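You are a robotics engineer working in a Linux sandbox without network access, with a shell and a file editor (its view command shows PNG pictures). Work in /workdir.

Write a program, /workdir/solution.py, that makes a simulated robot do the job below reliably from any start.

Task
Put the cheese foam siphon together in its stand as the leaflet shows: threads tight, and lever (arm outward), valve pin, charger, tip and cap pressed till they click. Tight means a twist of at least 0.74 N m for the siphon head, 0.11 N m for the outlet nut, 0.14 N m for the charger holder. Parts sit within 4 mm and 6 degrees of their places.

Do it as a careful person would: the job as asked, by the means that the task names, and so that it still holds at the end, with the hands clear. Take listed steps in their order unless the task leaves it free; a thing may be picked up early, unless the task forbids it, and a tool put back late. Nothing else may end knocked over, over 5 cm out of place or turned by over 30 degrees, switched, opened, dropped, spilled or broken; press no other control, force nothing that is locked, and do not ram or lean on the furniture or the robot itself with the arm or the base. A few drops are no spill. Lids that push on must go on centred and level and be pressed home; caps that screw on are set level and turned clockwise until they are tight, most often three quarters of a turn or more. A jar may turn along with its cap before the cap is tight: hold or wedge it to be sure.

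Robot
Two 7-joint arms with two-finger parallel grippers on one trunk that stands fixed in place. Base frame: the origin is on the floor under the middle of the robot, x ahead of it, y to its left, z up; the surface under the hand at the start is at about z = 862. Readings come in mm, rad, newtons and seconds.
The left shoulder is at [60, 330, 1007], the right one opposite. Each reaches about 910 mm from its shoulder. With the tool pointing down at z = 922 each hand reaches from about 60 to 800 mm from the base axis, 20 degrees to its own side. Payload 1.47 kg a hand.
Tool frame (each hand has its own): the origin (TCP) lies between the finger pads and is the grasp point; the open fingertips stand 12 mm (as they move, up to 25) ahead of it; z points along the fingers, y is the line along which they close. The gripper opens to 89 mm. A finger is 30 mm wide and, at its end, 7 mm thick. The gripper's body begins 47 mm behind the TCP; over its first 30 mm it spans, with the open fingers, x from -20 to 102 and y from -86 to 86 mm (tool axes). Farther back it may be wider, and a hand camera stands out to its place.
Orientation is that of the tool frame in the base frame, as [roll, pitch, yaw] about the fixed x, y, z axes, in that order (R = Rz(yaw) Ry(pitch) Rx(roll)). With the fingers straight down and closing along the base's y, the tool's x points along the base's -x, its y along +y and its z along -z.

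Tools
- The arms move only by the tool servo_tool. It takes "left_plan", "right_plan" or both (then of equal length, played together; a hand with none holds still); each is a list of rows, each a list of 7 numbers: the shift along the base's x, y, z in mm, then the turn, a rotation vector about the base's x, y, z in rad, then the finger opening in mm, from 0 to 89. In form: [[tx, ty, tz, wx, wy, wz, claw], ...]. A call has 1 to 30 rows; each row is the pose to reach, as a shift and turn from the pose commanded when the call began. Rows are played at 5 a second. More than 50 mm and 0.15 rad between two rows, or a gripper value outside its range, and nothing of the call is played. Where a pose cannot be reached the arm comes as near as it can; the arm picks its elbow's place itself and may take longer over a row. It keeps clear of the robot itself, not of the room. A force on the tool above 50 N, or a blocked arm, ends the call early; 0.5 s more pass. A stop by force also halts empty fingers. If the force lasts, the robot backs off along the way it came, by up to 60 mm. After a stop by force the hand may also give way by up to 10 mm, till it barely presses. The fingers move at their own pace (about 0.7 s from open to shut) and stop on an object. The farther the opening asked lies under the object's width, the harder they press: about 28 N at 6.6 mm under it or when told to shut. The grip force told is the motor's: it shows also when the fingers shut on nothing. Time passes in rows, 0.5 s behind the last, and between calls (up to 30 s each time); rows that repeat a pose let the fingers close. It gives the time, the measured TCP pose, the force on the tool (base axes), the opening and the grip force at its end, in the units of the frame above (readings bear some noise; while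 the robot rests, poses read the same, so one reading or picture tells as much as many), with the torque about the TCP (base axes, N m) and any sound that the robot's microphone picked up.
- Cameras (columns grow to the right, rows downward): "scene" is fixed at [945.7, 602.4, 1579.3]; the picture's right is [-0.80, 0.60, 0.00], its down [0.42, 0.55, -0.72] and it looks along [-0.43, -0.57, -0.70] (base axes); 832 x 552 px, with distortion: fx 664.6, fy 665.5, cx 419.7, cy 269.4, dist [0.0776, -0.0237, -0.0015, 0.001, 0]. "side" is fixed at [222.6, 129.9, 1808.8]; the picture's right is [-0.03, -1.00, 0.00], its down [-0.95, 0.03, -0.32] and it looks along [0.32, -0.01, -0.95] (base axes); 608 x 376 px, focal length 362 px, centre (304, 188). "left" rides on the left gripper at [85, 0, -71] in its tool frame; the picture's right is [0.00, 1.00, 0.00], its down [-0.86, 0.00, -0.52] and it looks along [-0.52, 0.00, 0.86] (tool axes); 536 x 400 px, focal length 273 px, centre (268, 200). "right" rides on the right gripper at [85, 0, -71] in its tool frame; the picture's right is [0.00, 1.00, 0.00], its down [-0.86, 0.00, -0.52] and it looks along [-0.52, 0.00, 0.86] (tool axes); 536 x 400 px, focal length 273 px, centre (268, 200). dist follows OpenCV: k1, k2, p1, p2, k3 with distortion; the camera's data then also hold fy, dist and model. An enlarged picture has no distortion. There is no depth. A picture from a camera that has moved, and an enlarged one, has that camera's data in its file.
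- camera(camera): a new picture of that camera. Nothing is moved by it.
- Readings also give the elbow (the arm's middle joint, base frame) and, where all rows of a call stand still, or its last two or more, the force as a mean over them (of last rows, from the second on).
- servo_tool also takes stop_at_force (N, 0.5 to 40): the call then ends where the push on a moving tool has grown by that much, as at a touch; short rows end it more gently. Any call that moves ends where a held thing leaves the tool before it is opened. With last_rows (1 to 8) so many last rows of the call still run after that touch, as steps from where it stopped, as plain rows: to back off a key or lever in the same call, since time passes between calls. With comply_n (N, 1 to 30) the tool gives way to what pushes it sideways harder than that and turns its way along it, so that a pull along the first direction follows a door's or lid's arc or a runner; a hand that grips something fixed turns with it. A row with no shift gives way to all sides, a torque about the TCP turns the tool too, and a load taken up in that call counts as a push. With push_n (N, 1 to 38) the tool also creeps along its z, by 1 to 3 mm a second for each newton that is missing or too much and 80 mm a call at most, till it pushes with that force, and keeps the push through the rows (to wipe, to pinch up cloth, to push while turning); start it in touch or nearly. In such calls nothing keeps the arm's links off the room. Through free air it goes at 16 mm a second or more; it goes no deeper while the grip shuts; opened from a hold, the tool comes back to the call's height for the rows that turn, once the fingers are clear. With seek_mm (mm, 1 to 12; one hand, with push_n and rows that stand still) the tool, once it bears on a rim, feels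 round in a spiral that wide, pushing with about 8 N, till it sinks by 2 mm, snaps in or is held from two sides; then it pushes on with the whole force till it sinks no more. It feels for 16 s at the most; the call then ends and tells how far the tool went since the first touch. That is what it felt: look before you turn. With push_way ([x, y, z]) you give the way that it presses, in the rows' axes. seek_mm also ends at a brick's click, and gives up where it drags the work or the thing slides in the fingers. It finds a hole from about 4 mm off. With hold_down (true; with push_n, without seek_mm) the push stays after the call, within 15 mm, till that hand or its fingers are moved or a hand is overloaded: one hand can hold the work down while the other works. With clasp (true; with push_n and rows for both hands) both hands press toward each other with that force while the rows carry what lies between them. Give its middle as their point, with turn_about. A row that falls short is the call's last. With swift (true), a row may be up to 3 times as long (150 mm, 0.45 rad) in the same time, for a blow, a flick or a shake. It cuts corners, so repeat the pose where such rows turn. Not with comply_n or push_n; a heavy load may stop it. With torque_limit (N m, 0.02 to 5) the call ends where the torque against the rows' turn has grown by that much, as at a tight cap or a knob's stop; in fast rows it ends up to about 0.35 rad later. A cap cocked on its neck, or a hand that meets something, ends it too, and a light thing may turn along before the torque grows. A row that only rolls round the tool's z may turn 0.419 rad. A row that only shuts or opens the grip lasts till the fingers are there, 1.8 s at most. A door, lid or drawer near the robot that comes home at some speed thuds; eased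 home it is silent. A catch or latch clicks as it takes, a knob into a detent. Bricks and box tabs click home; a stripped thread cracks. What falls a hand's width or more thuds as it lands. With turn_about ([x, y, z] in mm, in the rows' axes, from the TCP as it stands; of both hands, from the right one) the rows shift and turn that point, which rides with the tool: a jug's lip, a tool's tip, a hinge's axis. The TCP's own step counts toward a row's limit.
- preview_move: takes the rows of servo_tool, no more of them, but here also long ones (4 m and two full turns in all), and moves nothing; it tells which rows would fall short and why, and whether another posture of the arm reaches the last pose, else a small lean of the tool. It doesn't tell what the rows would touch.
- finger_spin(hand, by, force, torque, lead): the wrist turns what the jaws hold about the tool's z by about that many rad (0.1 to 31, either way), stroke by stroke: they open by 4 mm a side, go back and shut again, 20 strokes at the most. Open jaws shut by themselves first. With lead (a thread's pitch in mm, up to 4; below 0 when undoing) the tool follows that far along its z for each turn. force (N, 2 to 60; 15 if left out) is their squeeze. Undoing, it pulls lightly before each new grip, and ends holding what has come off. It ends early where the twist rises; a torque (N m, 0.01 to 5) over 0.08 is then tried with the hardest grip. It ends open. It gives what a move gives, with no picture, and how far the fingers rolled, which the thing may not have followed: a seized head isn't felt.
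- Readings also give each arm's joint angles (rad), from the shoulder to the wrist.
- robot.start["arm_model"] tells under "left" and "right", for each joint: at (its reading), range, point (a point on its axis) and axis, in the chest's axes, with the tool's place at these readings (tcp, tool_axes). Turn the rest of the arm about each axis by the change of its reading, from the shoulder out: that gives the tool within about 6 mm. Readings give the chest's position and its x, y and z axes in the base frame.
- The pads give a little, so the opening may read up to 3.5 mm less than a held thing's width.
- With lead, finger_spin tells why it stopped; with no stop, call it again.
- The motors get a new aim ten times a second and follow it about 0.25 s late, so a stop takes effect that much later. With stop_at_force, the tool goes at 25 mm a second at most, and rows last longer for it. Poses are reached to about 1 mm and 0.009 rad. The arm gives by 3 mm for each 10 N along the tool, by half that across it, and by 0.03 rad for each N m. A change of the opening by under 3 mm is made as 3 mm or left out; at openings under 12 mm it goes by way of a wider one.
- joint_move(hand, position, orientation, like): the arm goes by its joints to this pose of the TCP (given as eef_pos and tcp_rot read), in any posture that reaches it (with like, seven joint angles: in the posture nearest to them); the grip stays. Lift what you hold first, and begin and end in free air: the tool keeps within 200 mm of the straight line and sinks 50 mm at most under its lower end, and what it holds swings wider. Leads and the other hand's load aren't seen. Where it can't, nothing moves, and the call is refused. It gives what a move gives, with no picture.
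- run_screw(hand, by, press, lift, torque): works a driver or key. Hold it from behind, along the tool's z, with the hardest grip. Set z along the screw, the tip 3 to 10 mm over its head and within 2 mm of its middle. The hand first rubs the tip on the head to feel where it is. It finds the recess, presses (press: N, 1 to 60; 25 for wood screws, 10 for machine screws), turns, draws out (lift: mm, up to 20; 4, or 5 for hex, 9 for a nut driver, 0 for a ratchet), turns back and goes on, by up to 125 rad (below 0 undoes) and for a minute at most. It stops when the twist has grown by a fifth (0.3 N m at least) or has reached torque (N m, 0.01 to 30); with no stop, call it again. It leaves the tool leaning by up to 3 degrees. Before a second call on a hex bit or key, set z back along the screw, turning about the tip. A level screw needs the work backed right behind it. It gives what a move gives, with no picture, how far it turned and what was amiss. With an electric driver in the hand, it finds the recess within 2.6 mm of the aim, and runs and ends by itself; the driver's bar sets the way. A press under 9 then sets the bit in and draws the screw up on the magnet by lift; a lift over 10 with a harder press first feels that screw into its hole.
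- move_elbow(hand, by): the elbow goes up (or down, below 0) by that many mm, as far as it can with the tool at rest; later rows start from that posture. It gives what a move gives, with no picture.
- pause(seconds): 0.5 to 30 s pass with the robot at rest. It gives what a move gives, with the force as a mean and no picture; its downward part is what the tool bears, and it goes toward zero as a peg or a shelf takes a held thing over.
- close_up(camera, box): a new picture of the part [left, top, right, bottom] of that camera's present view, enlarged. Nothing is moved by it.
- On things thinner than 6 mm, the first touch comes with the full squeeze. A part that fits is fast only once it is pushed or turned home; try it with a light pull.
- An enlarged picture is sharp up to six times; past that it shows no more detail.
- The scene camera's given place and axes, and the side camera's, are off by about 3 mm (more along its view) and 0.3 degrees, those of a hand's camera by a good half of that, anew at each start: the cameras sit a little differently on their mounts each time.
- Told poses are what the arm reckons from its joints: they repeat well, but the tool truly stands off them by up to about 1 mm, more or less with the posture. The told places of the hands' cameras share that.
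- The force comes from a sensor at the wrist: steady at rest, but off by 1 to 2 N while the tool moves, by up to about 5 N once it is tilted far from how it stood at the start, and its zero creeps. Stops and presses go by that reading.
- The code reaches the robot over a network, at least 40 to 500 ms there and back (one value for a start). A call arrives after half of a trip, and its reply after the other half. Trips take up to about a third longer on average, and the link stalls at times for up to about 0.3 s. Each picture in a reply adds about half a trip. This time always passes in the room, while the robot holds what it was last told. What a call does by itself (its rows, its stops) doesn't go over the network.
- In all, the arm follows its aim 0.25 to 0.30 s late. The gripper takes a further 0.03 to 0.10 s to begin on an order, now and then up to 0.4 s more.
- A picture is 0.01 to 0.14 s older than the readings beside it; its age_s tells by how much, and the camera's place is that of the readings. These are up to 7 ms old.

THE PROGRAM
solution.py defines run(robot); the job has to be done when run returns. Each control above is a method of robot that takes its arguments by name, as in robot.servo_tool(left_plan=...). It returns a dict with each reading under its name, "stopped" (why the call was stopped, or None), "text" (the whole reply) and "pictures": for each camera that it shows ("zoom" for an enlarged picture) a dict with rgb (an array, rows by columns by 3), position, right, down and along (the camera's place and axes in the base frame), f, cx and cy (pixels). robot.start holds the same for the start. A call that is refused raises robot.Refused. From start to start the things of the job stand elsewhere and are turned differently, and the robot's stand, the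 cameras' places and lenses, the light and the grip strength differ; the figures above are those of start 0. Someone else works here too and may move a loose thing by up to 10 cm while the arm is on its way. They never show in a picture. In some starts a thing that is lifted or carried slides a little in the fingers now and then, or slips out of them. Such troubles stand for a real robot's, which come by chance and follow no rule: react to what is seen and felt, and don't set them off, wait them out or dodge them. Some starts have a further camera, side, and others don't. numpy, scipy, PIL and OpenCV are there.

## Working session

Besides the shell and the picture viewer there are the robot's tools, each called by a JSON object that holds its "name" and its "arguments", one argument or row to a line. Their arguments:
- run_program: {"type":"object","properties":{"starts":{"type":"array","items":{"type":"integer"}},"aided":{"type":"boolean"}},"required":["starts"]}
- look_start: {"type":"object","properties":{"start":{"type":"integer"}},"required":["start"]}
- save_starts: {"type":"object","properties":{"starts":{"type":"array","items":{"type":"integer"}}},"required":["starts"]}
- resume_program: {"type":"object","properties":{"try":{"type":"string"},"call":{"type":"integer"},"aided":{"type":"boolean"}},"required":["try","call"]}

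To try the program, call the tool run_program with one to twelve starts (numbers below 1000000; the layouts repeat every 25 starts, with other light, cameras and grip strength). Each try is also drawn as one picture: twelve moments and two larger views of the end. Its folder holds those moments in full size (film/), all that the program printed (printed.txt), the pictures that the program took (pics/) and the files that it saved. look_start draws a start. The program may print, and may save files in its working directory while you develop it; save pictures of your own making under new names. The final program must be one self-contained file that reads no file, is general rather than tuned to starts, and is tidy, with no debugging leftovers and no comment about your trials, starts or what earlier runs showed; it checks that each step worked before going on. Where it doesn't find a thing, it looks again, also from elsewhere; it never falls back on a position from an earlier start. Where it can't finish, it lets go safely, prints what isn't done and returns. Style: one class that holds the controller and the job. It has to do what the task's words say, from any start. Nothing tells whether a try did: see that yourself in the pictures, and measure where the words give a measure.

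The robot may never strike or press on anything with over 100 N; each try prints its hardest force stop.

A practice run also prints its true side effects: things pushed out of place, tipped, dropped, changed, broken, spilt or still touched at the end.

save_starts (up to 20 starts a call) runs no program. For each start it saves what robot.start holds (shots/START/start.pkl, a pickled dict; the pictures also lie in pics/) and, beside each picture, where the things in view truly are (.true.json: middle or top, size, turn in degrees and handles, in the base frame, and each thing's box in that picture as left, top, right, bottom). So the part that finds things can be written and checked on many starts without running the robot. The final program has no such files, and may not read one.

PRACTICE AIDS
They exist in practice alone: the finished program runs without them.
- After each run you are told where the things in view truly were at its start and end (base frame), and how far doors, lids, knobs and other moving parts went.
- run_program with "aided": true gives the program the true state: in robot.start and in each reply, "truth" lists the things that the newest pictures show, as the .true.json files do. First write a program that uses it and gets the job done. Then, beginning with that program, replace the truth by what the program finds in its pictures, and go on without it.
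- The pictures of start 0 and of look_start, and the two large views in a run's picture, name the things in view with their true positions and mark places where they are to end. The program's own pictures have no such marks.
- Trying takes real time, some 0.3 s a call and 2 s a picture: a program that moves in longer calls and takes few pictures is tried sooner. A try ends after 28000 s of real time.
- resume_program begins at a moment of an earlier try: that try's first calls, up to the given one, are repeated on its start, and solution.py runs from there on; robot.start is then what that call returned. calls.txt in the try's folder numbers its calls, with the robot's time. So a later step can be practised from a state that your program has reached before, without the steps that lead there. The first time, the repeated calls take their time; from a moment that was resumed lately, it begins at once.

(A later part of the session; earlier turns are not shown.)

```bash
cd /workdir; cat src/2_plan.py src/9_run.py
```

```text
    # ------------------------------------------------------------------ postures, clearance and paths

    def links(self, hand, joints):
        """The tool's pose and the places of elbow and wrist at these joint angles."""
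        q = np.moveaxis(joints * JOINT_SIGNS[hand], -1, 0)
        elbow = shift(self.shoulder[hand]) @ turn(Z, q[0]) @ turn(Y, q[1]) @ turn(Z, q[2]) @ shift(UPPER_ARM)
        wrist = elbow @ turn(Y, q[3]) @ shift(FOREARM)
        return wrist @ turn(Z, q[4]) @ turn(Y, q[5]) @ shift(WRIST) @ turn(Z, q[6] + np.pi), place(elbow), place(wrist)

    def posture(self, hand, tools, swing, flip):
        """Joint angles for the tool poses with the elbow swung so far, and their strain (inf: out of reach)."""
        upper, fore = size(UPPER_ARM), size(FOREARM)
        kinks = np.arctan2(UPPER_ARM[0], UPPER_ARM[2]), np.arctan2(-FOREARM[0], FOREARM[2])
        z = axis(tools)
        back = place(tools) - WRIST[2] * z - self.shoulder[hand]
        x6 = flip * unit(np.cross(np.cross(back - upper * Z, z), z))
        for _ in range(9):
            wrist = back - WRIST[0] * x6
            span, out = size(wrist)[..., None], unit(wrist)
            along = np.clip((upper ** 2 - fore ** 2 + span ** 2) / (2 * span), -upper, upper)
            up = unit(Z - out * out[..., 2:])
            bend = np.cos(swing) * up + np.sin(swing) * np.cross(out, up)
            elbow = along * out + np.sqrt(upper ** 2 - along ** 2) * bend
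            y4, lower = np.cross(bend, out), unit(wrist - elbow)
            z4 = np.cos(kinks[1]) * lower + np.sin(kinks[1]) * np.cross(y4, lower)
            y6 = flip * unit(np.cross(z4, z))
            unsettled = size(np.cross(y6, z) - x6)
            x6 = unit(0.3 * x6 + np.cross(y6, z))
        x4 = np.cross(y4, z4)
        q4 = sum(kinks) + np.arccos(np.clip(dot(unit(elbow), lower), -1, 1))
        x3 = np.cos(q4)[..., None] * x4 + np.sin(q4)[..., None] * z4
        z3 = np.cross(x3, y4)
        side = np.where(x3[..., 2] > 0, -1, 1)
        q = np.stack([bearing(side[..., None] * z3), side * np.arccos(np.clip(z3[..., 2], -1, 1)),
                      np.arctan2(side * y4[..., 2], -side * x3[..., 2]), q4,
                      np.arctan2(-dot(y6, x4), dot(y6, y4)), np.arctan2(dot(np.cross(z4, z), y6), dot(z4, z)),
                      np.arctan2(-dot(axis(tools, 0), y6), -dot(axis(tools, 0), x6))], -1) * JOINT_SIGNS[hand]
        spare = np.minimum(q - self.limits[hand][:, 0], self.limits[hand][:, 1] - q).min(-1)
        span = span[..., 0]
        strain = (0.5 * swing ** 2 + 4 * np.maximum(0.5 - spare, 0) + 4 * np.maximum(0.6 - abs(q[..., 5]), 0)
                  + np.maximum(span - 600, 0) / 25 + np.maximum(280 - span, 0) / 50
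                  + 2 * np.maximum(q[..., 5] - 2.3, 0) + (q[..., 5] < 0) + 5 * np.maximum(-q[..., 5] - 0.7, 0)
                  + np.maximum(160 - size(wrist[..., :2]), 0) / 50
                  + np.maximum(-np.sign(self.shoulder[hand][1]) * wrist[..., 1] - wrist[..., 0] - 30, 0) / 80)
        good = (unsettled < 0.02) & (spare > 0.12) & (span < 638) & (span > 210) & (abs(q[..., 5]) > 0.25)
        return q, np.where(good & (q[..., 5] < 2.7) & (elbow[..., 2] > 40), strain, np.inf)

    def balls(self, name):
        """Balls (x, y, z, radius) that fill a thing out, in its own frame."""
        if ("balls", name) not in self.cache:
            found = []
            for profile, local in self.pieces(name):
                for (r0, z0, _), (r1, z1, _) in zip(PROFILES[profile], PROFILES[profile][1:]):
                    if z1 <= z0:
                        continue
                    ball = min(r0, r1, (z1 - z0) / 2 + 0.5, 14)
                    for share in np.linspace(0, 1, 1 + int((z1 - z0) / max(ball, 3))):
                        height = z0 + ball - 0.5 + share * (z1 - z0 - 2 * ball + 1)
                        ring = np.interp(height, (z0, z1), (r0, r1)) - ball
                        points = ring * heading(circle(1 + int(2 * np.pi * ring / max(ball, 8)))) + height * Z
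                        found += [(*p, ball) for p in carry(local, points)]
            for low, high, _ in BOXES.get(name, []):
                step, ball = (16, 12) if name == "leaflet" else (7, 2)
                spans = [np.linspace(a + ball, b - ball, 1 + int((b - a) / step)) for a, b in zip(low, high)]
                found += [(*p, ball) for p in itertools.product(*spans)]
            self.cache["balls", name] = np.array(found)
        return self.cache["balls", name]

    def balls_at(self, name, pose):
        balls = self.balls(name)
        return np.c_[carry(pose, balls[:, :3]), balls[:, 3]]

    def arm_balls(self, hand, joints):
        """The tool's pose, and the middles and radii of balls round wrist, forearm and upper arm."""
        tool, elbow, wrist = self.links(hand, joints)
        middles = [place(tool) - 190 * axis(tool), place(tool) - 245 * axis(tool)]
        middles += [wrist + share * (elbow - wrist) for share in (0, 0.2, 0.4, 0.6, 0.8, 1)]
        middles += [(elbow + self.shoulder[hand]) / 2]
        return tool, np.stack(middles, -2), np.array([50, 60, 80, 75, 75, 80, 85, 85, 80])

    def obstacles(self, hand, ignore=()):
        """Balls round all that this hand has to keep clear of."""
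        found = [self.balls_at(name, pose) for name, pose in {**self.lost, **self.poses}.items() if name not in ignore]
        found.append([(*(self.shoulder[h] - drop * Z), 75) for h in HANDS for drop in (0, 70, 140)])
        other = OTHER[hand]
        if other not in ignore:
            tool, middles, radii = self.arm_balls(other, self.joints(other))
            points = np.concatenate([np.column_stack(grid(*np.linspace(*box, 3).T))
                                     for box in hand_boxes(self.opening(other))])
            points = carry(tool, np.r_[points, points * (1, -1, 1)])
            found += [np.c_[middles, radii], np.c_[points, np.full(len(points), 4)],
                      [(*carry(tool, -115 * Z), 55)]]
            if self.held[other]:
                found.append(self.balls_at(self.held[other][0], tool @ self.held[other][1]))
        return np.concatenate(found)

    def floor(self, points):
        """The height of mat or table under the points."""
        return np.where(self.mat_margin(points) > -2, MAT_Z, TABLE_Z)

    def block_top(self, points, margin):
        """The height of the drying block under those points that lie so far inside its steps' edges, else 0."""
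        heights = np.zeros(points.shape[:-1])
        for low, high, _ in BOXES["block"] * ("block" in self.poses):
            local = carry(inverse(self.poses["block"]), points)
            heights[np.minimum(local - low, high - local)[..., :2].min(-1) > margin] = MAT_Z + high[2]
        return heights

    def mat_margin(self, points):
        """How far inside the mat's edge the points lie."""
        return (MAT_HALF - abs((points - place(self.mat)) @ self.mat[:3, :2])).min(-1)

    def hand_clearance(self, tools, opening, obstacles, load=None):
        """The room between the hand, with its load, and the obstacles or the table, up to 40 mm."""
        boxes = hand_boxes(opening)
        if load:
            balls = self.balls_at(*load)
            balls[:, 1] = abs(balls[:, 1])
            low, high = (balls[:, :3] - balls[:, 3:]).min(0), (balls[:, :3] + balls[:, 3:]).max(0)
            boxes = np.r_[boxes, [[low, high]]]
        corners = carry(tools, np.r_[box_corners(boxes), box_corners(boxes) * (1, -1, 1)])
        fingertips = np.arange(corners.shape[1]) % (8 * len(boxes)) < 16
        room = np.minimum((corners[..., 2] - self.floor(corners) + 9 * fingertips).min(-1) - 1, 40)
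        low, high = corners.min((0, 1)), corners.max((0, 1))
        obstacles = obstacles[box_distance(obstacles[:, :3], np.array([[low, high]]))[:, 0] < obstacles[:, 3] + 40]
        local = carry(inverse(tools), obstacles[:, :3])
        local[..., 1] = abs(local[..., 1])
        outside = np.maximum(boxes[:, 0].min(0) - local, local - boxes[:, 1].max(0)).max(-1)
        which, ball = np.nonzero(outside < obstacles[:, 3] + 40)
        np.minimum.at(room, which, box_distance(local[which, ball], boxes).min(1) - obstacles[ball, 3])
        return room

    def arm_clearance(self, hand, joints, obstacles):
        """The room between the arm's links and the obstacles or the table."""
        _, middles, radii = self.arm_balls(hand, joints)
        middles, radii = middles[:, :-1], radii[:-1]
        coarse = obstacles[(obstacles[:, 3] > 20) | (np.arange(len(obstacles)) % 5 == 0)]
        gaps = np.column_stack([np.minimum((cdist(points, coarse[:, :3]) - coarse[:, 3]).min(1), points[:, 2] - MAT_Z)
                                for points in middles.swapaxes(0, 1)])
        return (gaps - radii).min(-1)

    def rank(self, hand, routes, costs=0.0, opening=None, ignore=(), room=8.0, load=None, grasp=None, keep=100):
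        """Rate routes (short runs of tool poses); returns (cost, index, first joint angles), best first.

        With grasp, a thing and its width, the fingers also need room to close on it at the route's end.
        """
        routes = routes[:, None] if routes.ndim == 3 else routes
        opening = self.opening(hand) if opening is None else opening
        solved = [self.posture(hand, routes, swing, flip) for swing in (0, -0.35, 0.35, -0.7, 0.7) for flip in (1, -1)]
        joints, strain = (np.stack(column, 1) for column in zip(*solved))
        cost = strain.max(-1) + np.reshape(costs, (-1, 1)) + 0.12 * size(joints[:, :, 0] - self.joints(hand))
        cost[abs(np.diff(joints[..., 3:], axis=2)).max((2, 3), initial=0) > 1.3] = np.inf
        order = np.argsort(cost.min(1))[:np.isfinite(cost.min(1)).sum()]
        obstacles = self.obstacles(hand, ignore)
        ranked = []
        for first in range(0, len(order), keep):
            batch = order[first:first + keep]
            if ranked and cost[batch[0]].min() > min(ranked)[0]:
                break
            gaps = np.min([self.hand_clearance(tools, opening, obstacles, load)
                           for tools in routes[batch].swapaxes(0, 1)], 0)
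            if grasp:
                beside = self.obstacles(hand, (*ignore, grasp[0]))
                gaps = np.minimum(gaps, self.hand_clearance(routes[batch, -1], grasp[1], beside))
            route, style = np.nonzero(np.isfinite(cost[batch]) & (gaps > room)[:, None])
            if len(route):
                chosen = joints[batch[route], style]
                arm = self.arm_clearance(hand, chosen.reshape(-1, 7), obstacles).reshape(len(route), -1).min(1)
                total = (cost[batch[route], style] + 1.5 * np.exp((room - gaps[route]) / (3 + abs(room)))
                         + np.exp(-np.maximum(arm, 0) / 15))
                ranked += [(c, i, tuple(q)) for c, i, q, gap in zip(total, batch[route], chosen[:, 0], arm) if gap > 3]
        return sorted(ranked)

    def foresee(self, hand, routes, ignore=(), **options):
        """Rate routes as they will be once the other hand is out of the way."""
        return self.rank(hand, routes, ignore=(*ignore, OTHER[hand]), **options)

    def effort(self, hand, routes, **options):
        return min(self.foresee(hand, routes, **options), default=[np.inf])[0]

    def clearance(self, hand, joints, obstacles):
        """The room round hand, load and arm at each set of joint angles."""
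        tools = self.links(hand, joints)[0]
        return np.minimum(self.hand_clearance(tools, self.opening(hand), obstacles, self.held[hand]),
                          self.arm_clearance(hand, joints, obstacles) + 12)

    def leg_cost(self, hand, start, end, obstacles):
        """The cost of a straight move of the joints; inf where it comes too near to something."""
        path = np.linspace(start, end, 4 + int(abs(end - start).sum() / 0.09))
        points = place(self.links(hand, path)[0])
        gaps = self.clearance(hand, path, obstacles)
        needed = np.minimum(np.minimum(gaps[0] - 2 + 0.15 * size(points - points[0]),
                                       gaps[-1] - 2 + 0.15 * size(points - points[-1])), 22)
        if (gaps < needed).any() or points[:, 0].min() < min(150, *points[[0, -1], 0]) - 1:
            return np.inf
        astray = max(-self.mat_margin(points).min(), 0) / (30 if self.held[hand] else 1000)
        return 0.6 + abs(end - start).max() + astray

    def detours(self, hand, start, goal, extra):
        """Joint angles that a way from start to goal may pass through: the obvious ones and so many random ones."""
        nodes, random = [], np.random.default_rng(extra)
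        for joints in (start, goal, (start + goal) / 2):
            tool = self.links(hand, joints)[0]
            inward = unit((self.shoulder[hand] - place(tool)) * (1, 1, 0))
            high = max(MAT_Z + 320 - tool[2, 3], 110) * Z
            steps = [70 * Z, -80 * axis(tool), high / 2 + 40 * Z, high, high + 120 * inward, 50 * Z + 130 * inward]
            steps += list(random.normal(40 * Z, 80, (extra // 4, 3)))
            nodes += [self.follow(hand, joints, step) for step in steps]
        for one, two in random.choice(nodes, (extra, 2)):
            mixed = one + random.random(7) * (two - one) + random.normal(0, 0.3, 7)
            nodes.append(np.clip(mixed, *(self.limits[hand] + JOINT_SPARE).T))
        return nodes

    def find_path(self, hand, goal, extra):
        """Joint angles to pass through on a clear way to the goal's, or None."""
        nodes = [self.joints(hand), goal] + self.detours(hand, self.joints(hand), goal, extra)
        obstacles = self.obstacles(hand)
        gaps = self.clearance(hand, np.array(nodes), obstacles)
        nodes = [node for i, node in enumerate(nodes) if i < 2 or gaps[i] > 18 and abs(node[5]) > 0.25]
        queue, settled = [(0.0, 0.0, True, [0])], set()
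        while queue:
            _, cost, checked, path = heapq.heappop(queue)
            if path[-1] in settled:
                continue
            here = nodes[path[-1]]
            if not checked:
                cost += self.leg_cost(hand, nodes[path[-2]], here, obstacles)
                if np.isfinite(cost):
                    heapq.heappush(queue, (cost + abs(nodes[1] - here).max(), cost, True, path))
                continue
            if path[-1] == 1:
                return [nodes[i] for i in path[1:]]
            settled.add(path[-1])
            for i, node in enumerate(nodes):
                guess = cost + 0.6 + abs(node - here).max() + abs(nodes[1] - node).max()
                heapq.heappush(queue, (guess, cost, False, path + [i]))
        return None

    def follow(self, hand, joints, step):
        """Joint angles near to the given ones that shift the tool by about this step."""
        goal = shift(step) @ self.links(hand, joints)[0]
        low, high = (self.limits[hand] + JOINT_SPARE).T
        for _ in range(8):
            tools = self.links(hand, joints + np.r_[np.zeros((1, 7)), 1e-4 * np.eye(7)])[0]
            misses = np.c_[(place(goal) - place(tools)) / 150,
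                           Rotation.from_matrix(goal[:3, :3] @ tools[:, :3, :3].swapaxes(1, 2)).as_rotvec()]
            slopes = (misses[0] - misses[1:]) / 1e-4
            change = slopes @ np.linalg.solve(slopes.T @ slopes + 0.03 * np.eye(6), misses[0])
            joints = np.clip(joints + change / max(1, abs(change).max() / 0.3), low, high)
        return joints

    def swing(self, hand, joints):
        """Move the joints to these angles, in parts where the way is long or bent; tells whether they got there."""
        path = np.linspace(self.joints(hand), joints, 13)
        tools = self.links(hand, path)[0]
        points = place(tools)
        between = max(path[[6, 5, 7, 4, 8]], key=lambda angles: min(abs(angles[5]), 0.3))
        length = max(size(points - np.linspace(points[0], points[-1], len(path))).max() / 45,
                     abs(joints - path[0]).max() / 1.4)
        if length > (1 if abs(between[5]) > 0.25 else 3) or points[:, 2].min() < points[[0, -1], 2].min() - 35:
            return self.swing(hand, between) and self.swing(hand, joints)
        try:
            reply = self.command("joint_move", hand=hand, position=points[-1].tolist(), like=joints.tolist(),
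                                 orientation=angles(tools[-1]))
        except self.robot.Refused:
            if abs(joints - path[0]).max() > 0.8:
                return False
            reply = self.slide(hand, tools[-1], pace=10, stop_at_force=8)
        self.aimed[hand] = place(self.tool(hand))
        return (not reply["stopped"] and size(place(self.tool(hand)) - points[-1]) < 10
                and abs(self.joints(hand) - joints)[3:].max() < 0.6)

    def reach(self, hand, routes, costs=0.0, **options):
        """Go on a clear way to the first pose of the best route that can be reached; returns its index, or None."""
        ranked, loaded = self.rank(hand, routes, costs, **options), bool(self.held[hand])
        for choice, extra in ((0, 0), (2, 0), (0, 40), (6, 0), (1, 44), (15, 48), (40, 52), (90, 56), (0, 100)):
            path = choice < len(ranked) and self.find_path(hand, np.array(ranked[choice][2]), extra)
            if not path:
                continue
            arrived = all(self.swing(hand, joints) for joints in path)
            if self.holds(hand) != loaded:
                break
            if size(self.force(hand)) > 16:
                self.nudge(hand, 30 * unit(self.force(hand)), pace=10)
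                break
            if arrived:
                return ranked[choice][1]
        return None

    def park(self, hand, insist=True):
        """Take the hand out to its own side, clear of the work; if need be, the other hand makes way for it."""
        side = np.sign(self.shoulder[hand][1])
        angle, radius, lean = grid(side * np.array([0.2, 0.5, 0.8]), (300, 350), (0, 0.5))
        spots = self.shoulder[hand] + radius[:, None] * heading(angle) + 150 * Z
        if size(spots - place(self.tool(hand))).min() < 20:
            return
        tools = shift(spots) @ turn(Z, angle) @ turn(Y, -lean) @ turn(X, np.pi)
        if self.reach(hand, tools, abs(angle - 0.5 * side), load=self.held[hand]) is None and insist:
            self.park(OTHER[hand], False)
            self.park(hand, False)

    def bring(self, routes, opening, **options):
        """Bring the hand that suits them better to the best of the routes; returns the hand and what reach returns."""
        hand = min(HANDS, key=lambda hand: self.effort(hand, routes, opening=opening, **options))
        self.park(OTHER[hand])
        self.nudge(hand, claw=opening)
        return hand, self.reach(hand, routes, **options)

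    # ------------------------------------------------------------------ the job

    def choose_site(self):
        """Choose the stand's place: where it is, unless a hand can't work on the siphon from above there."""
        here = place(self.poses["stand"])
        spots = np.r_[[here], self.mat_spots(10, -50)]
        lanes = np.linspace(here, spots, 7)[1:]
        near, far = self.spans(spots)
        costs = (np.maximum(near - EASY_REACH, 0) / 8 + np.maximum(370 - near, 0) / 30 + np.maximum(far - 600, 0) / 50
                 + size(spots - here) / 250 + np.maximum(130 - self.mat_margin(spots), 0) / 40)
        for name, pose in self.poses.items():
            gaps = np.array([self.gaps(points, name, pose)[0].min(1) - STAND_RADIUS for points in lanes])
            if name != "stand":
                costs += np.clip(1 - gaps[-1] / 50, 0, 1) + (gaps.min(0) < 8) * (0.5 if name in PARTS else 99)
        best = 0 if near[0] < EASY_REACH + 25 and far[0] < 720 else np.argmin(costs)
        self.site, self.lane = (spots[best], lanes[:, best]) if size(spots[best] - here) > 15 else (here, [])

    def in_the_way(self, name, margin):
        """Whether a part lies this near to the stand's lane, or would be hard to take from beside the siphon."""
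        if len(self.lane) and self.gaps(self.lane, name, self.poses[name])[0].min() < STAND_RADIUS + margin:
            return True
        if name == "bottle":
            return False
        self.poses["siphon"] = shift(self.site)
        cost = self.plan_pick(name, self.ways_down)[0]
        del self.poses["siphon"]
        return cost > EASY_PICK and cost > self.plan_pick(name, self.ways_down)[0] + 2

    def move_stand(self):
        """Carry the heavy stand along its lane, just clear of the mat; tells whether there was room to try."""
        tools, _, costs, _ = self.grips("stand", self.poses["stand"])
        way = self.site - place(self.poses["stand"])
        routes = shift(np.outer((0, 0, 0.33, 0.67, 1, 1), way)) @ tools[:, None] @ shift(0, 0, (-55, 0, 0, 0, 0, -45))
        plans = [(*plan, hand) for hand in HANDS
                 for plan in self.foresee(hand, routes, ("stand",), costs=costs, opening=89, room=3)[:1]]
        if not plans:
            return False
        _, index, _, hand = min(plans)
        if self.pick("stand", hand, index, 16):
            self.nudge(hand, (self.site - place(self.scene()["stand"])) * (X + Y), pace=5, stop_at_force=10)
            self.nudge(hand, -20 * Z, pace=1.5, stop_at_force=12)
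            self.let_go(hand)
            if not self.examine("stand", shift(*place(self.poses["stand"])[:2], MAT_Z)):
                del self.poses["stand"]
        return True

    def prepare(self):
        """Find everything, and give the stand a clear place within reach; tells whether the work can begin."""
        if not self.find_mat([self.develop(camera, self.lenses[camera]) for camera in ("scene", *HANDS)]):
            return False
        self.find_leaflet()
        self.hunt(SEARCH_ORDER)
        for hand in HANDS:
            if self.locate("stand"):
                self.park(OTHER[hand])
                self.calibrate(hand)
        margin = 8
        for attempt in range(8):
            if not self.locate("stand"):
                return False
            self.choose_site()
            for name in PARTS[1:]:
                if ((len(self.lane) or not attempt) and name in self.poses and self.locate(name)
                        and self.in_the_way(name, margin)):
                    self.relay(name)
            if not len(self.lane):
                break
            margin += 0 if self.move_stand() else 20
        self.built, self.done, self.lane = ["stand"], ["stand"], []
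        return self.locate("stand")

    def fasten(self, name):
        """Make a part fast in the way that it needs; tells whether it is."""
        if name in TIGHT:
            return self.screw(name)
        return name not in CLICKING or (name != "lever" or self.point_lever()) and self.press(name)

    def install(self, name):
        """Fetch a part, set it in, make it fast and check it; tells whether all that worked."""
        for _ in range(6):
            if name not in self.built:
                hand = self.fetch(name)
                if hand is None and name in self.poses and self.look_elsewhere(name):
                    continue
                if hand is None and (name in self.scene() or not self.fell_in(name)):
                    return False
                if hand and not self.set_in(hand):
                    continue
            fast = self.fasten(name)
            if name in self.built and self.sits(name) and fast:
                return True
        return False

    def withdraw(self):
        """Lay down or let go of what the hands still hold, and take them clear."""
        for hand in HANDS:
            if self.holds(hand):
                self.put_down(hand)
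            elif self.opening(hand) > 3 and self.state[hand + "_grasp_force"] > 5:
                self.let_go(hand)
        for hand in HANDS:
            self.park(hand)

    def work(self):
        if self.prepare():
            self.done.extend(itertools.takewhile(self.install, PARTS[1:]))

    def run(self):
        for step in (self.work, self.withdraw):
            try:
                step()
            except (self.robot.Refused, LookupError, ValueError) as trouble:
                print("Broken off:", repr(trouble))
        missing = [name for name in PARTS[1:] if name not in self.done]
        print("Not fitted: " + ", ".join(missing) if missing else "The siphon is put together.")


def run(robot):
    SiphonAssembler(robot).run()
```

```bash
cd /workdir; cat src/6_take.py
```

```text
    # ------------------------------------------------------------------ taking and setting down

    def grips(self, name, pose):
        """The ways to take a thing at this pose: tool poses, widths, costs, and kinds (below 0: can't set it in)."""
        found = []
        pitch, side, share, spin = grid(np.arange(-11, 13), np.arange(-2, 3), (1, 0.6), circle(36))
        lean = pitch * np.pi / 12
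        for handle, (height, width, deepest, aside, bare) in enumerate(HANDLES[name]):
            foot, slant = LEVER_AXES[handle] if name == "lever" else (0 * Z, 0)
            shaft = pose @ shift(foot) @ turn(Y, slant) @ shift(height * Z)
            upright = shaft[2, 2]
            if bare is None:
                shaft = shaft @ turn(Z, bearing(shaft[2])) @ turn(X, np.pi / 2)
            level = 0 if abs(shaft[2, 2]) > 0.95 else bearing(shaft[2])
            offset = np.choose(side + 2, (-12.5, -aside, 0, aside, 12.5))
            frames = shaft @ turn(Z, level + spin) @ turn(Y, lean) @ turn(X, np.pi) @ shift(offset, 0, 0)
            corners = carry(frames, np.array([(x, y * (width / 2 + 9), 0) for x in (-15.5, 15.5) for y in (-1, 1)]))
            ground = np.maximum(self.floor(corners), self.block_top(corners, -1))
            room = (corners[..., 2] - ground - 0.7).min(-1) / np.maximum(-frames[:, 2, 2], 0.01)
            depth = np.minimum(room, deepest) * share
            tools = frames @ shift(0, 0, depth - tip_ahead(width))
            lowest = height - depth * np.cos(lean) - offset * np.sin(lean) - 16 * abs(np.sin(lean))
            cost = 2 * (1 - depth / deepest) + 0.15 * abs(side) ** 3 + np.maximum(2.5 - depth, 0)
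            usable = (depth > 1.2) & (frames[:, 2, 2] < 0.01)
            setting = ((bare is not None and lowest >= bare) & (abs(side) < 2) & (depth > 0.35 * deepest)
                       & (abs(pitch) < 8))
            if bare is None:
                usable &= (abs(upright) < 0.5) & (abs(np.cos(spin)) > 0.85) & (abs(pitch) < 8)
                cost += 2 + 3 * abs(np.sin(spin))
            elif name == "bottle":
                usable &= lowest > 124 if handle else abs(pitch) > 3
                cost += handle * (1 + 9 * (upright < 0.5))
            elif name == "lever":
                setting &= (side * pitch > 0) & (abs(pitch) > 4) & (abs(np.sin(2 * (level + spin))) < 0.6)
                cost += 0.5 * np.minimum(abs(abs(pitch) - 6), 3) + (side * pitch <= 0)
            elif name in STANDING:
                cost += 1.5 * abs(lean) * max(upright, 0)
            if name == "lever" and usable.any():
                usable[usable] = self.hand_clearance(tools[usable], width + 3, self.balls_at(name, pose)) > 0
            for failed in self.misses:
                cost += 3 * (size(place(tools - failed)) < 8) * (np.sum((tools * failed)[:, :3, :3], (1, 2)) > 2.8)
            found.append((tools, width + 0 * cost, np.where(usable, cost, np.inf),
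                          np.where(setting, 1, -1) * (120 * handle + 5 * (pitch + 11) + side + 3)))
        return [np.concatenate(column) for column in zip(*found)]

    def seat(self, name):
        parent, spot, angle, _ = SEATS[name]
        return self.poses[parent] @ shift(spot) @ turn(Z, angle)

    def ways_in(self, name, within):
        """Routes that bring a part, held so, down onto its seat and leave it, and the options to rate them with."""
        seat = self.seat(name)
        spins = shift(place(seat)) @ turn(Z, bearing(axis(seat, 0)) + circle(24))
        lowest = shift(OFF_THE_ARM * (name == "lever")) @ inverse(within)
        routes = spins[:, None] @ [shift(0, 0, SEATS[name][3] + 40) @ inverse(within), lowest, lowest @ shift(-45 * Z)]
        beneath = [other for other in self.built if size(place(self.poses[other] - seat)[:2]) < 5]
        return routes, {"opening": WIDTHS[name] + 8, "room": 0.5, "ignore": (name, SEATS[name][0], *beneath)}

    def gaps(self, spots, name, pose):
        """How far each spot (rows) is from each ball (columns) of a thing, seen from above, and the balls' heights."""
        balls = self.balls_at(name, pose)
        return size(spots[:, None, :2] - balls[:, :2]) - balls[:, 3], balls[:, 2] - MAT_Z

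    def spans(self, spots):
        """How far the spots are from the nearer and from the farther shoulder."""
        return np.sort([size((spots - self.shoulder[hand])[:, :2]) for hand in HANDS], 0)

    def free_spots(self, name):
        """A few roomy spots for a thing within easy reach, and their costs."""
        reach = min(self.extent(name)[1], 45)
        spots = self.mat_spots(15, -55)
        things = [thing for thing in {**self.poses, "siphon": shift(self.site)}.items() if thing[0] != name]
        things += [("stand", shift(point)) for point in self.lane[1::2]]
        gaps, heights = (np.hstack(column) for column in zip(*(self.gaps(spots, *thing) for thing in things)))
        near, far = self.spans(spots)
        costs = (4 * np.exp((reach - gaps) / (15 + 0.4 * np.minimum(heights, 140))).max(1)
                 + 20 * (gaps.min(1) < reach + 8)
                 + (np.maximum(far - 600, 0) + abs(np.clip(near, 330, 520) - near)) / 80)
        chosen = []
        for i in np.argsort(costs):
            if len(chosen) < 5 and all(size(spots[i] - spots[chosen]) > 55):
                chosen.append(i)
        return spots[chosen], costs[chosen]

    def ways_down(self, name, within):
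        """Routes that lay a thing, held so, on a free spot of the mat, and the options to rate them with."""
        spots, costs = self.free_spots(name)
        sides = within if name == "lever" else within @ turn(Z, bearing(within[1]) + np.array([0.5, -0.5]) * np.pi)
        level = np.array(self.rests(name)[::24]) @ inverse(sides)
        lying, tilts = list(level), [0, 0]
        for tool in level[level[:, 2, 2] > -0.5]:       # too flat for the hand: the thing is left to topple
            tilts.append(np.arccos(max(-tool[2, 2], -1)) - 0.9)
            tool = displaced(tool, carry(within, self.extent(name)[0]),
                             np.r_[0, 0, 0, tilts[-1] * unit(np.cross(Z, axis(tool) + 0.001 * axis(tool, 0)))])
            lying.append(shift(-self.bottom(name, tool @ within) * Z) @ tool)
        spot, spin, way = grid(range(len(spots)), circle(12), range(len(lying)))
        tools = shift(spots[spot]) @ turn(Z, spin) @ np.array(lying)[way]
        return shift(0, 0, (50, 0)) @ tools[:, None], {
            "costs": costs[spot] + 6 * np.array(tilts)[way] + 3 * (way > 1), "opening": WIDTHS[name] + 11, "room": 2,
            "ignore": (name,)}

    def plan_pick(self, name, onward):
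        """The best way to take a loose thing, counting the onward routes: (cost, hand, grip, gap to the fingers)."""
        pose = self.poses[name]
        tools, widths, costs, kinds = self.grips(name, pose)
        allowed = np.isfinite(costs) & ((kinds > 0) | (onward == self.ways_down))
        best, later = (np.inf, None, None, None), {}
        for (gap, room, extra), width, hand in itertools.product(((16, 1.5, 0), (7, 0.5, 1.5), (6, -2.5, 9)),
                                                                 np.unique(widths), HANDS):
            chosen = np.flatnonzero(allowed & (widths == width) & (costs + extra < best[0]))
            if not len(chosen):
                continue
            routes, opening = tools[chosen, None] @ shift(0, 0, (-55, -20, 0)), min(width + gap, 89)
            for cost, i, _ in self.foresee(hand, routes, {name} - {"lever"}, costs=costs[chosen] + extra,
                                           opening=opening, room=room, grasp=(name, width)):
                if cost > best[0]:
                    break
                key = hand, kinds[chosen[i]]
                if key not in later:
                    ways, options = onward(name, inverse(tools[chosen[i]]) @ pose)
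                    later[key] = self.effort(hand, ways, **options)
                if cost + later[key] < best[0]:
                    best = cost + later[key], hand, chosen[i], gap
        return best

    def pick(self, name, hand, index, gap):
        """Take a loose part by the planned grip; tells whether the hand has it."""
        tools, widths, _, _ = self.grips(name, self.poses[name])
        goal, width = tools[index], widths[index]
        self.park(OTHER[hand])
        self.nudge(hand, claw=width + gap)
        if self.reach(hand, (goal @ shift(0, 0, (-55, 0)))[None], ignore=(name,), room=-6) is None:
            self.misses.append(goal)
            return False
        shaded = any(size(self.middle(name) - spot) < 5 for spot in self.unclear)
        if not self.look_again(hand, name, self.poses[name]) and not shaded:
            self.unclear.append(self.middle(name))
            self.lost[name] = self.poses.pop(name)
            return False
        tools, _, costs, _ = self.grips(name, self.poses[name])
        if size(place(tools[index] - goal)) > 12 or size(twist(goal, tools[index])) > 0.35 or costs[index] > 99:
            return False
        goal = tools[index]
        for back, pace in ((25, 5), (3, 5), (0, 1.5)):
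            if self.slide(hand, goal @ shift(0, 0, -back), pace=pace, stop_at_force=6)["stopped"]:
                break
        if size(place(self.tool(hand) - goal)) < 3:
            self.nudge(hand, claw=SQUASHED.get(name, 0))
        if abs(self.opening(hand) - SQUASHED.get(name, width) + 1) > 3:
            self.misses.append(goal)
            self.nudge(hand, claw=width + gap)
            self.nudge(hand, -55 * axis(goal))
            self.lost[name] = self.poses.pop(name)
            return False
        self.held[hand] = name, inverse(self.tool(hand)) @ self.poses.pop(name)
        self.gripped[hand] = self.opening(hand)
        self.nudge(hand, 14 * Z if name == "stand" else 60 * unit(2 * Z - axis(goal)), pace=10)
        return self.holds(hand)

    def holds(self, hand):
        """Whether the hand still has its part as it took it; one that has slipped is set free and forgotten."""
        if self.held[hand] and (self.opening(hand) < self.gripped[hand] - 4 or self.state[hand + "_grasp_force"] < 1):
            (name, within), self.held[hand] = self.held[hand], None
            print(f"The {name} has slipped from the fingers.")
            pose = self.tool(hand) @ within
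            self.lost[name] = shift((MAT_Z - self.bottom(name, pose)) * Z) @ pose
            self.nudge(hand, claw=self.gripped[hand] + 8)
            self.nudge(hand, -45 * axis(self.tool(hand)), pace=15)
        return bool(self.held[hand])

    def let_go(self, hand, back=45, slip=(0, 0, 0)):
        """Stop pushing, open the fingers a little, slip them off that way if one is given, and draw the hand back."""
        if size(place(self.tool(hand)) - self.aimed[hand]) > 2:
            self.nudge(hand, place(self.tool(hand)) - self.aimed[hand], pace=4)
        tool, width = self.tool(hand), self.opening(hand)
        if self.held[hand]:
            name, within = self.held[hand]
            self.poses[name], self.held[hand], width = tool @ within, None, max(width, WIDTHS[name])
        if np.any(slip):
            self.nudge(hand, claw=width + 6)
            self.nudge(hand, slip, pace=4, stop_at_force=4)
        self.nudge(hand, claw=width + 11)
        self.nudge(hand, -back * axis(tool), pace=15)

    def put_down(self, hand):
        """Lay what the hand holds on a free spot, turned so that it is easy to take again; tells whether it did."""
        name, within = self.held[hand]
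        routes, options = self.ways_down(name, within)
        self.park(OTHER[hand])
        if name == PARTS[len(self.built)]:
            costs = np.full(len(routes), np.inf)
            for _, index, _ in list({plan[1]: plan for plan in self.rank(hand, routes, **options)}.values())[:16]:
                self.poses[name] = routes[index, -1] @ within
                costs[index] = min(self.plan_pick(name, self.ways_in)[0], 50)
                del self.poses[name]
                if costs[index] < EASY_PICK / 2:
                    break
            options["costs"] = costs
        index = self.reach(hand, routes, **options)
        if index is None:
            return False
        self.slide(hand, shift(8 * Z) @ routes[index, -1], pace=5, stop_at_force=4)
        self.slide(hand, shift(-3 * Z) @ routes[index, -1], pace=1.5, stop_at_force=3)
        self.let_go(hand)
        self.poses[name] = routes[index, -1] @ within
        toppling = min(size(rest[2, :3] - self.poses[name][2, :3]) for rest in self.rests(name)) > 0.1
        if toppling and name in (*STANDING, "lever"):
            self.hunt([name])
        return True

    def relay(self, name):
        """Move a loose thing to a free spot; tells whether it did."""
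        for _ in range(6):
            if any(self.held.values()) or not self.locate(name):
                return False
            _, hand, index, gap = self.plan_pick(name, self.ways_down)
            if hand is None:
                return False
            if self.pick(name, hand, index, gap) and self.put_down(hand):
                return True
        return False

    def make_room(self, name):
        """Move the nearest loose part away from a thing; tells whether it did."""
        gaps = {other: self.gaps(self.middle(name)[None], other, self.poses[other])[0].min()
                for other in PARTS[1:] if other in self.poses and other not in (name, *self.built)}
        return any(self.relay(other) for other in sorted(gaps, key=gaps.get)
                   if gaps[other] < self.extent(name)[1] + (70 if other == "bottle" else 25))

    def fetch(self, name):
        """Get a part into a hand, by a grip that can set it in; returns the hand, or None."""
        moves = 0
        for _ in range(12):
            if any(self.held.values()) or not self.locate(name):
                return None
            cost, hand, index, gap = self.plan_pick(name, self.ways_in)
            if moves < 4 and cost > EASY_PICK * (1 + moves):
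                if not self.relay(name) and hand is None and self.locate(name):
                    self.make_room(name)
                moves += 1
                continue
            if hand is None:
                return None
            if name == "lever":
                self.face(hand, inverse(self.grips(name, self.poses[name])[0][index]) @ self.poses[name])
            if self.pick(name, hand, index, gap):
                return hand
        return None
```

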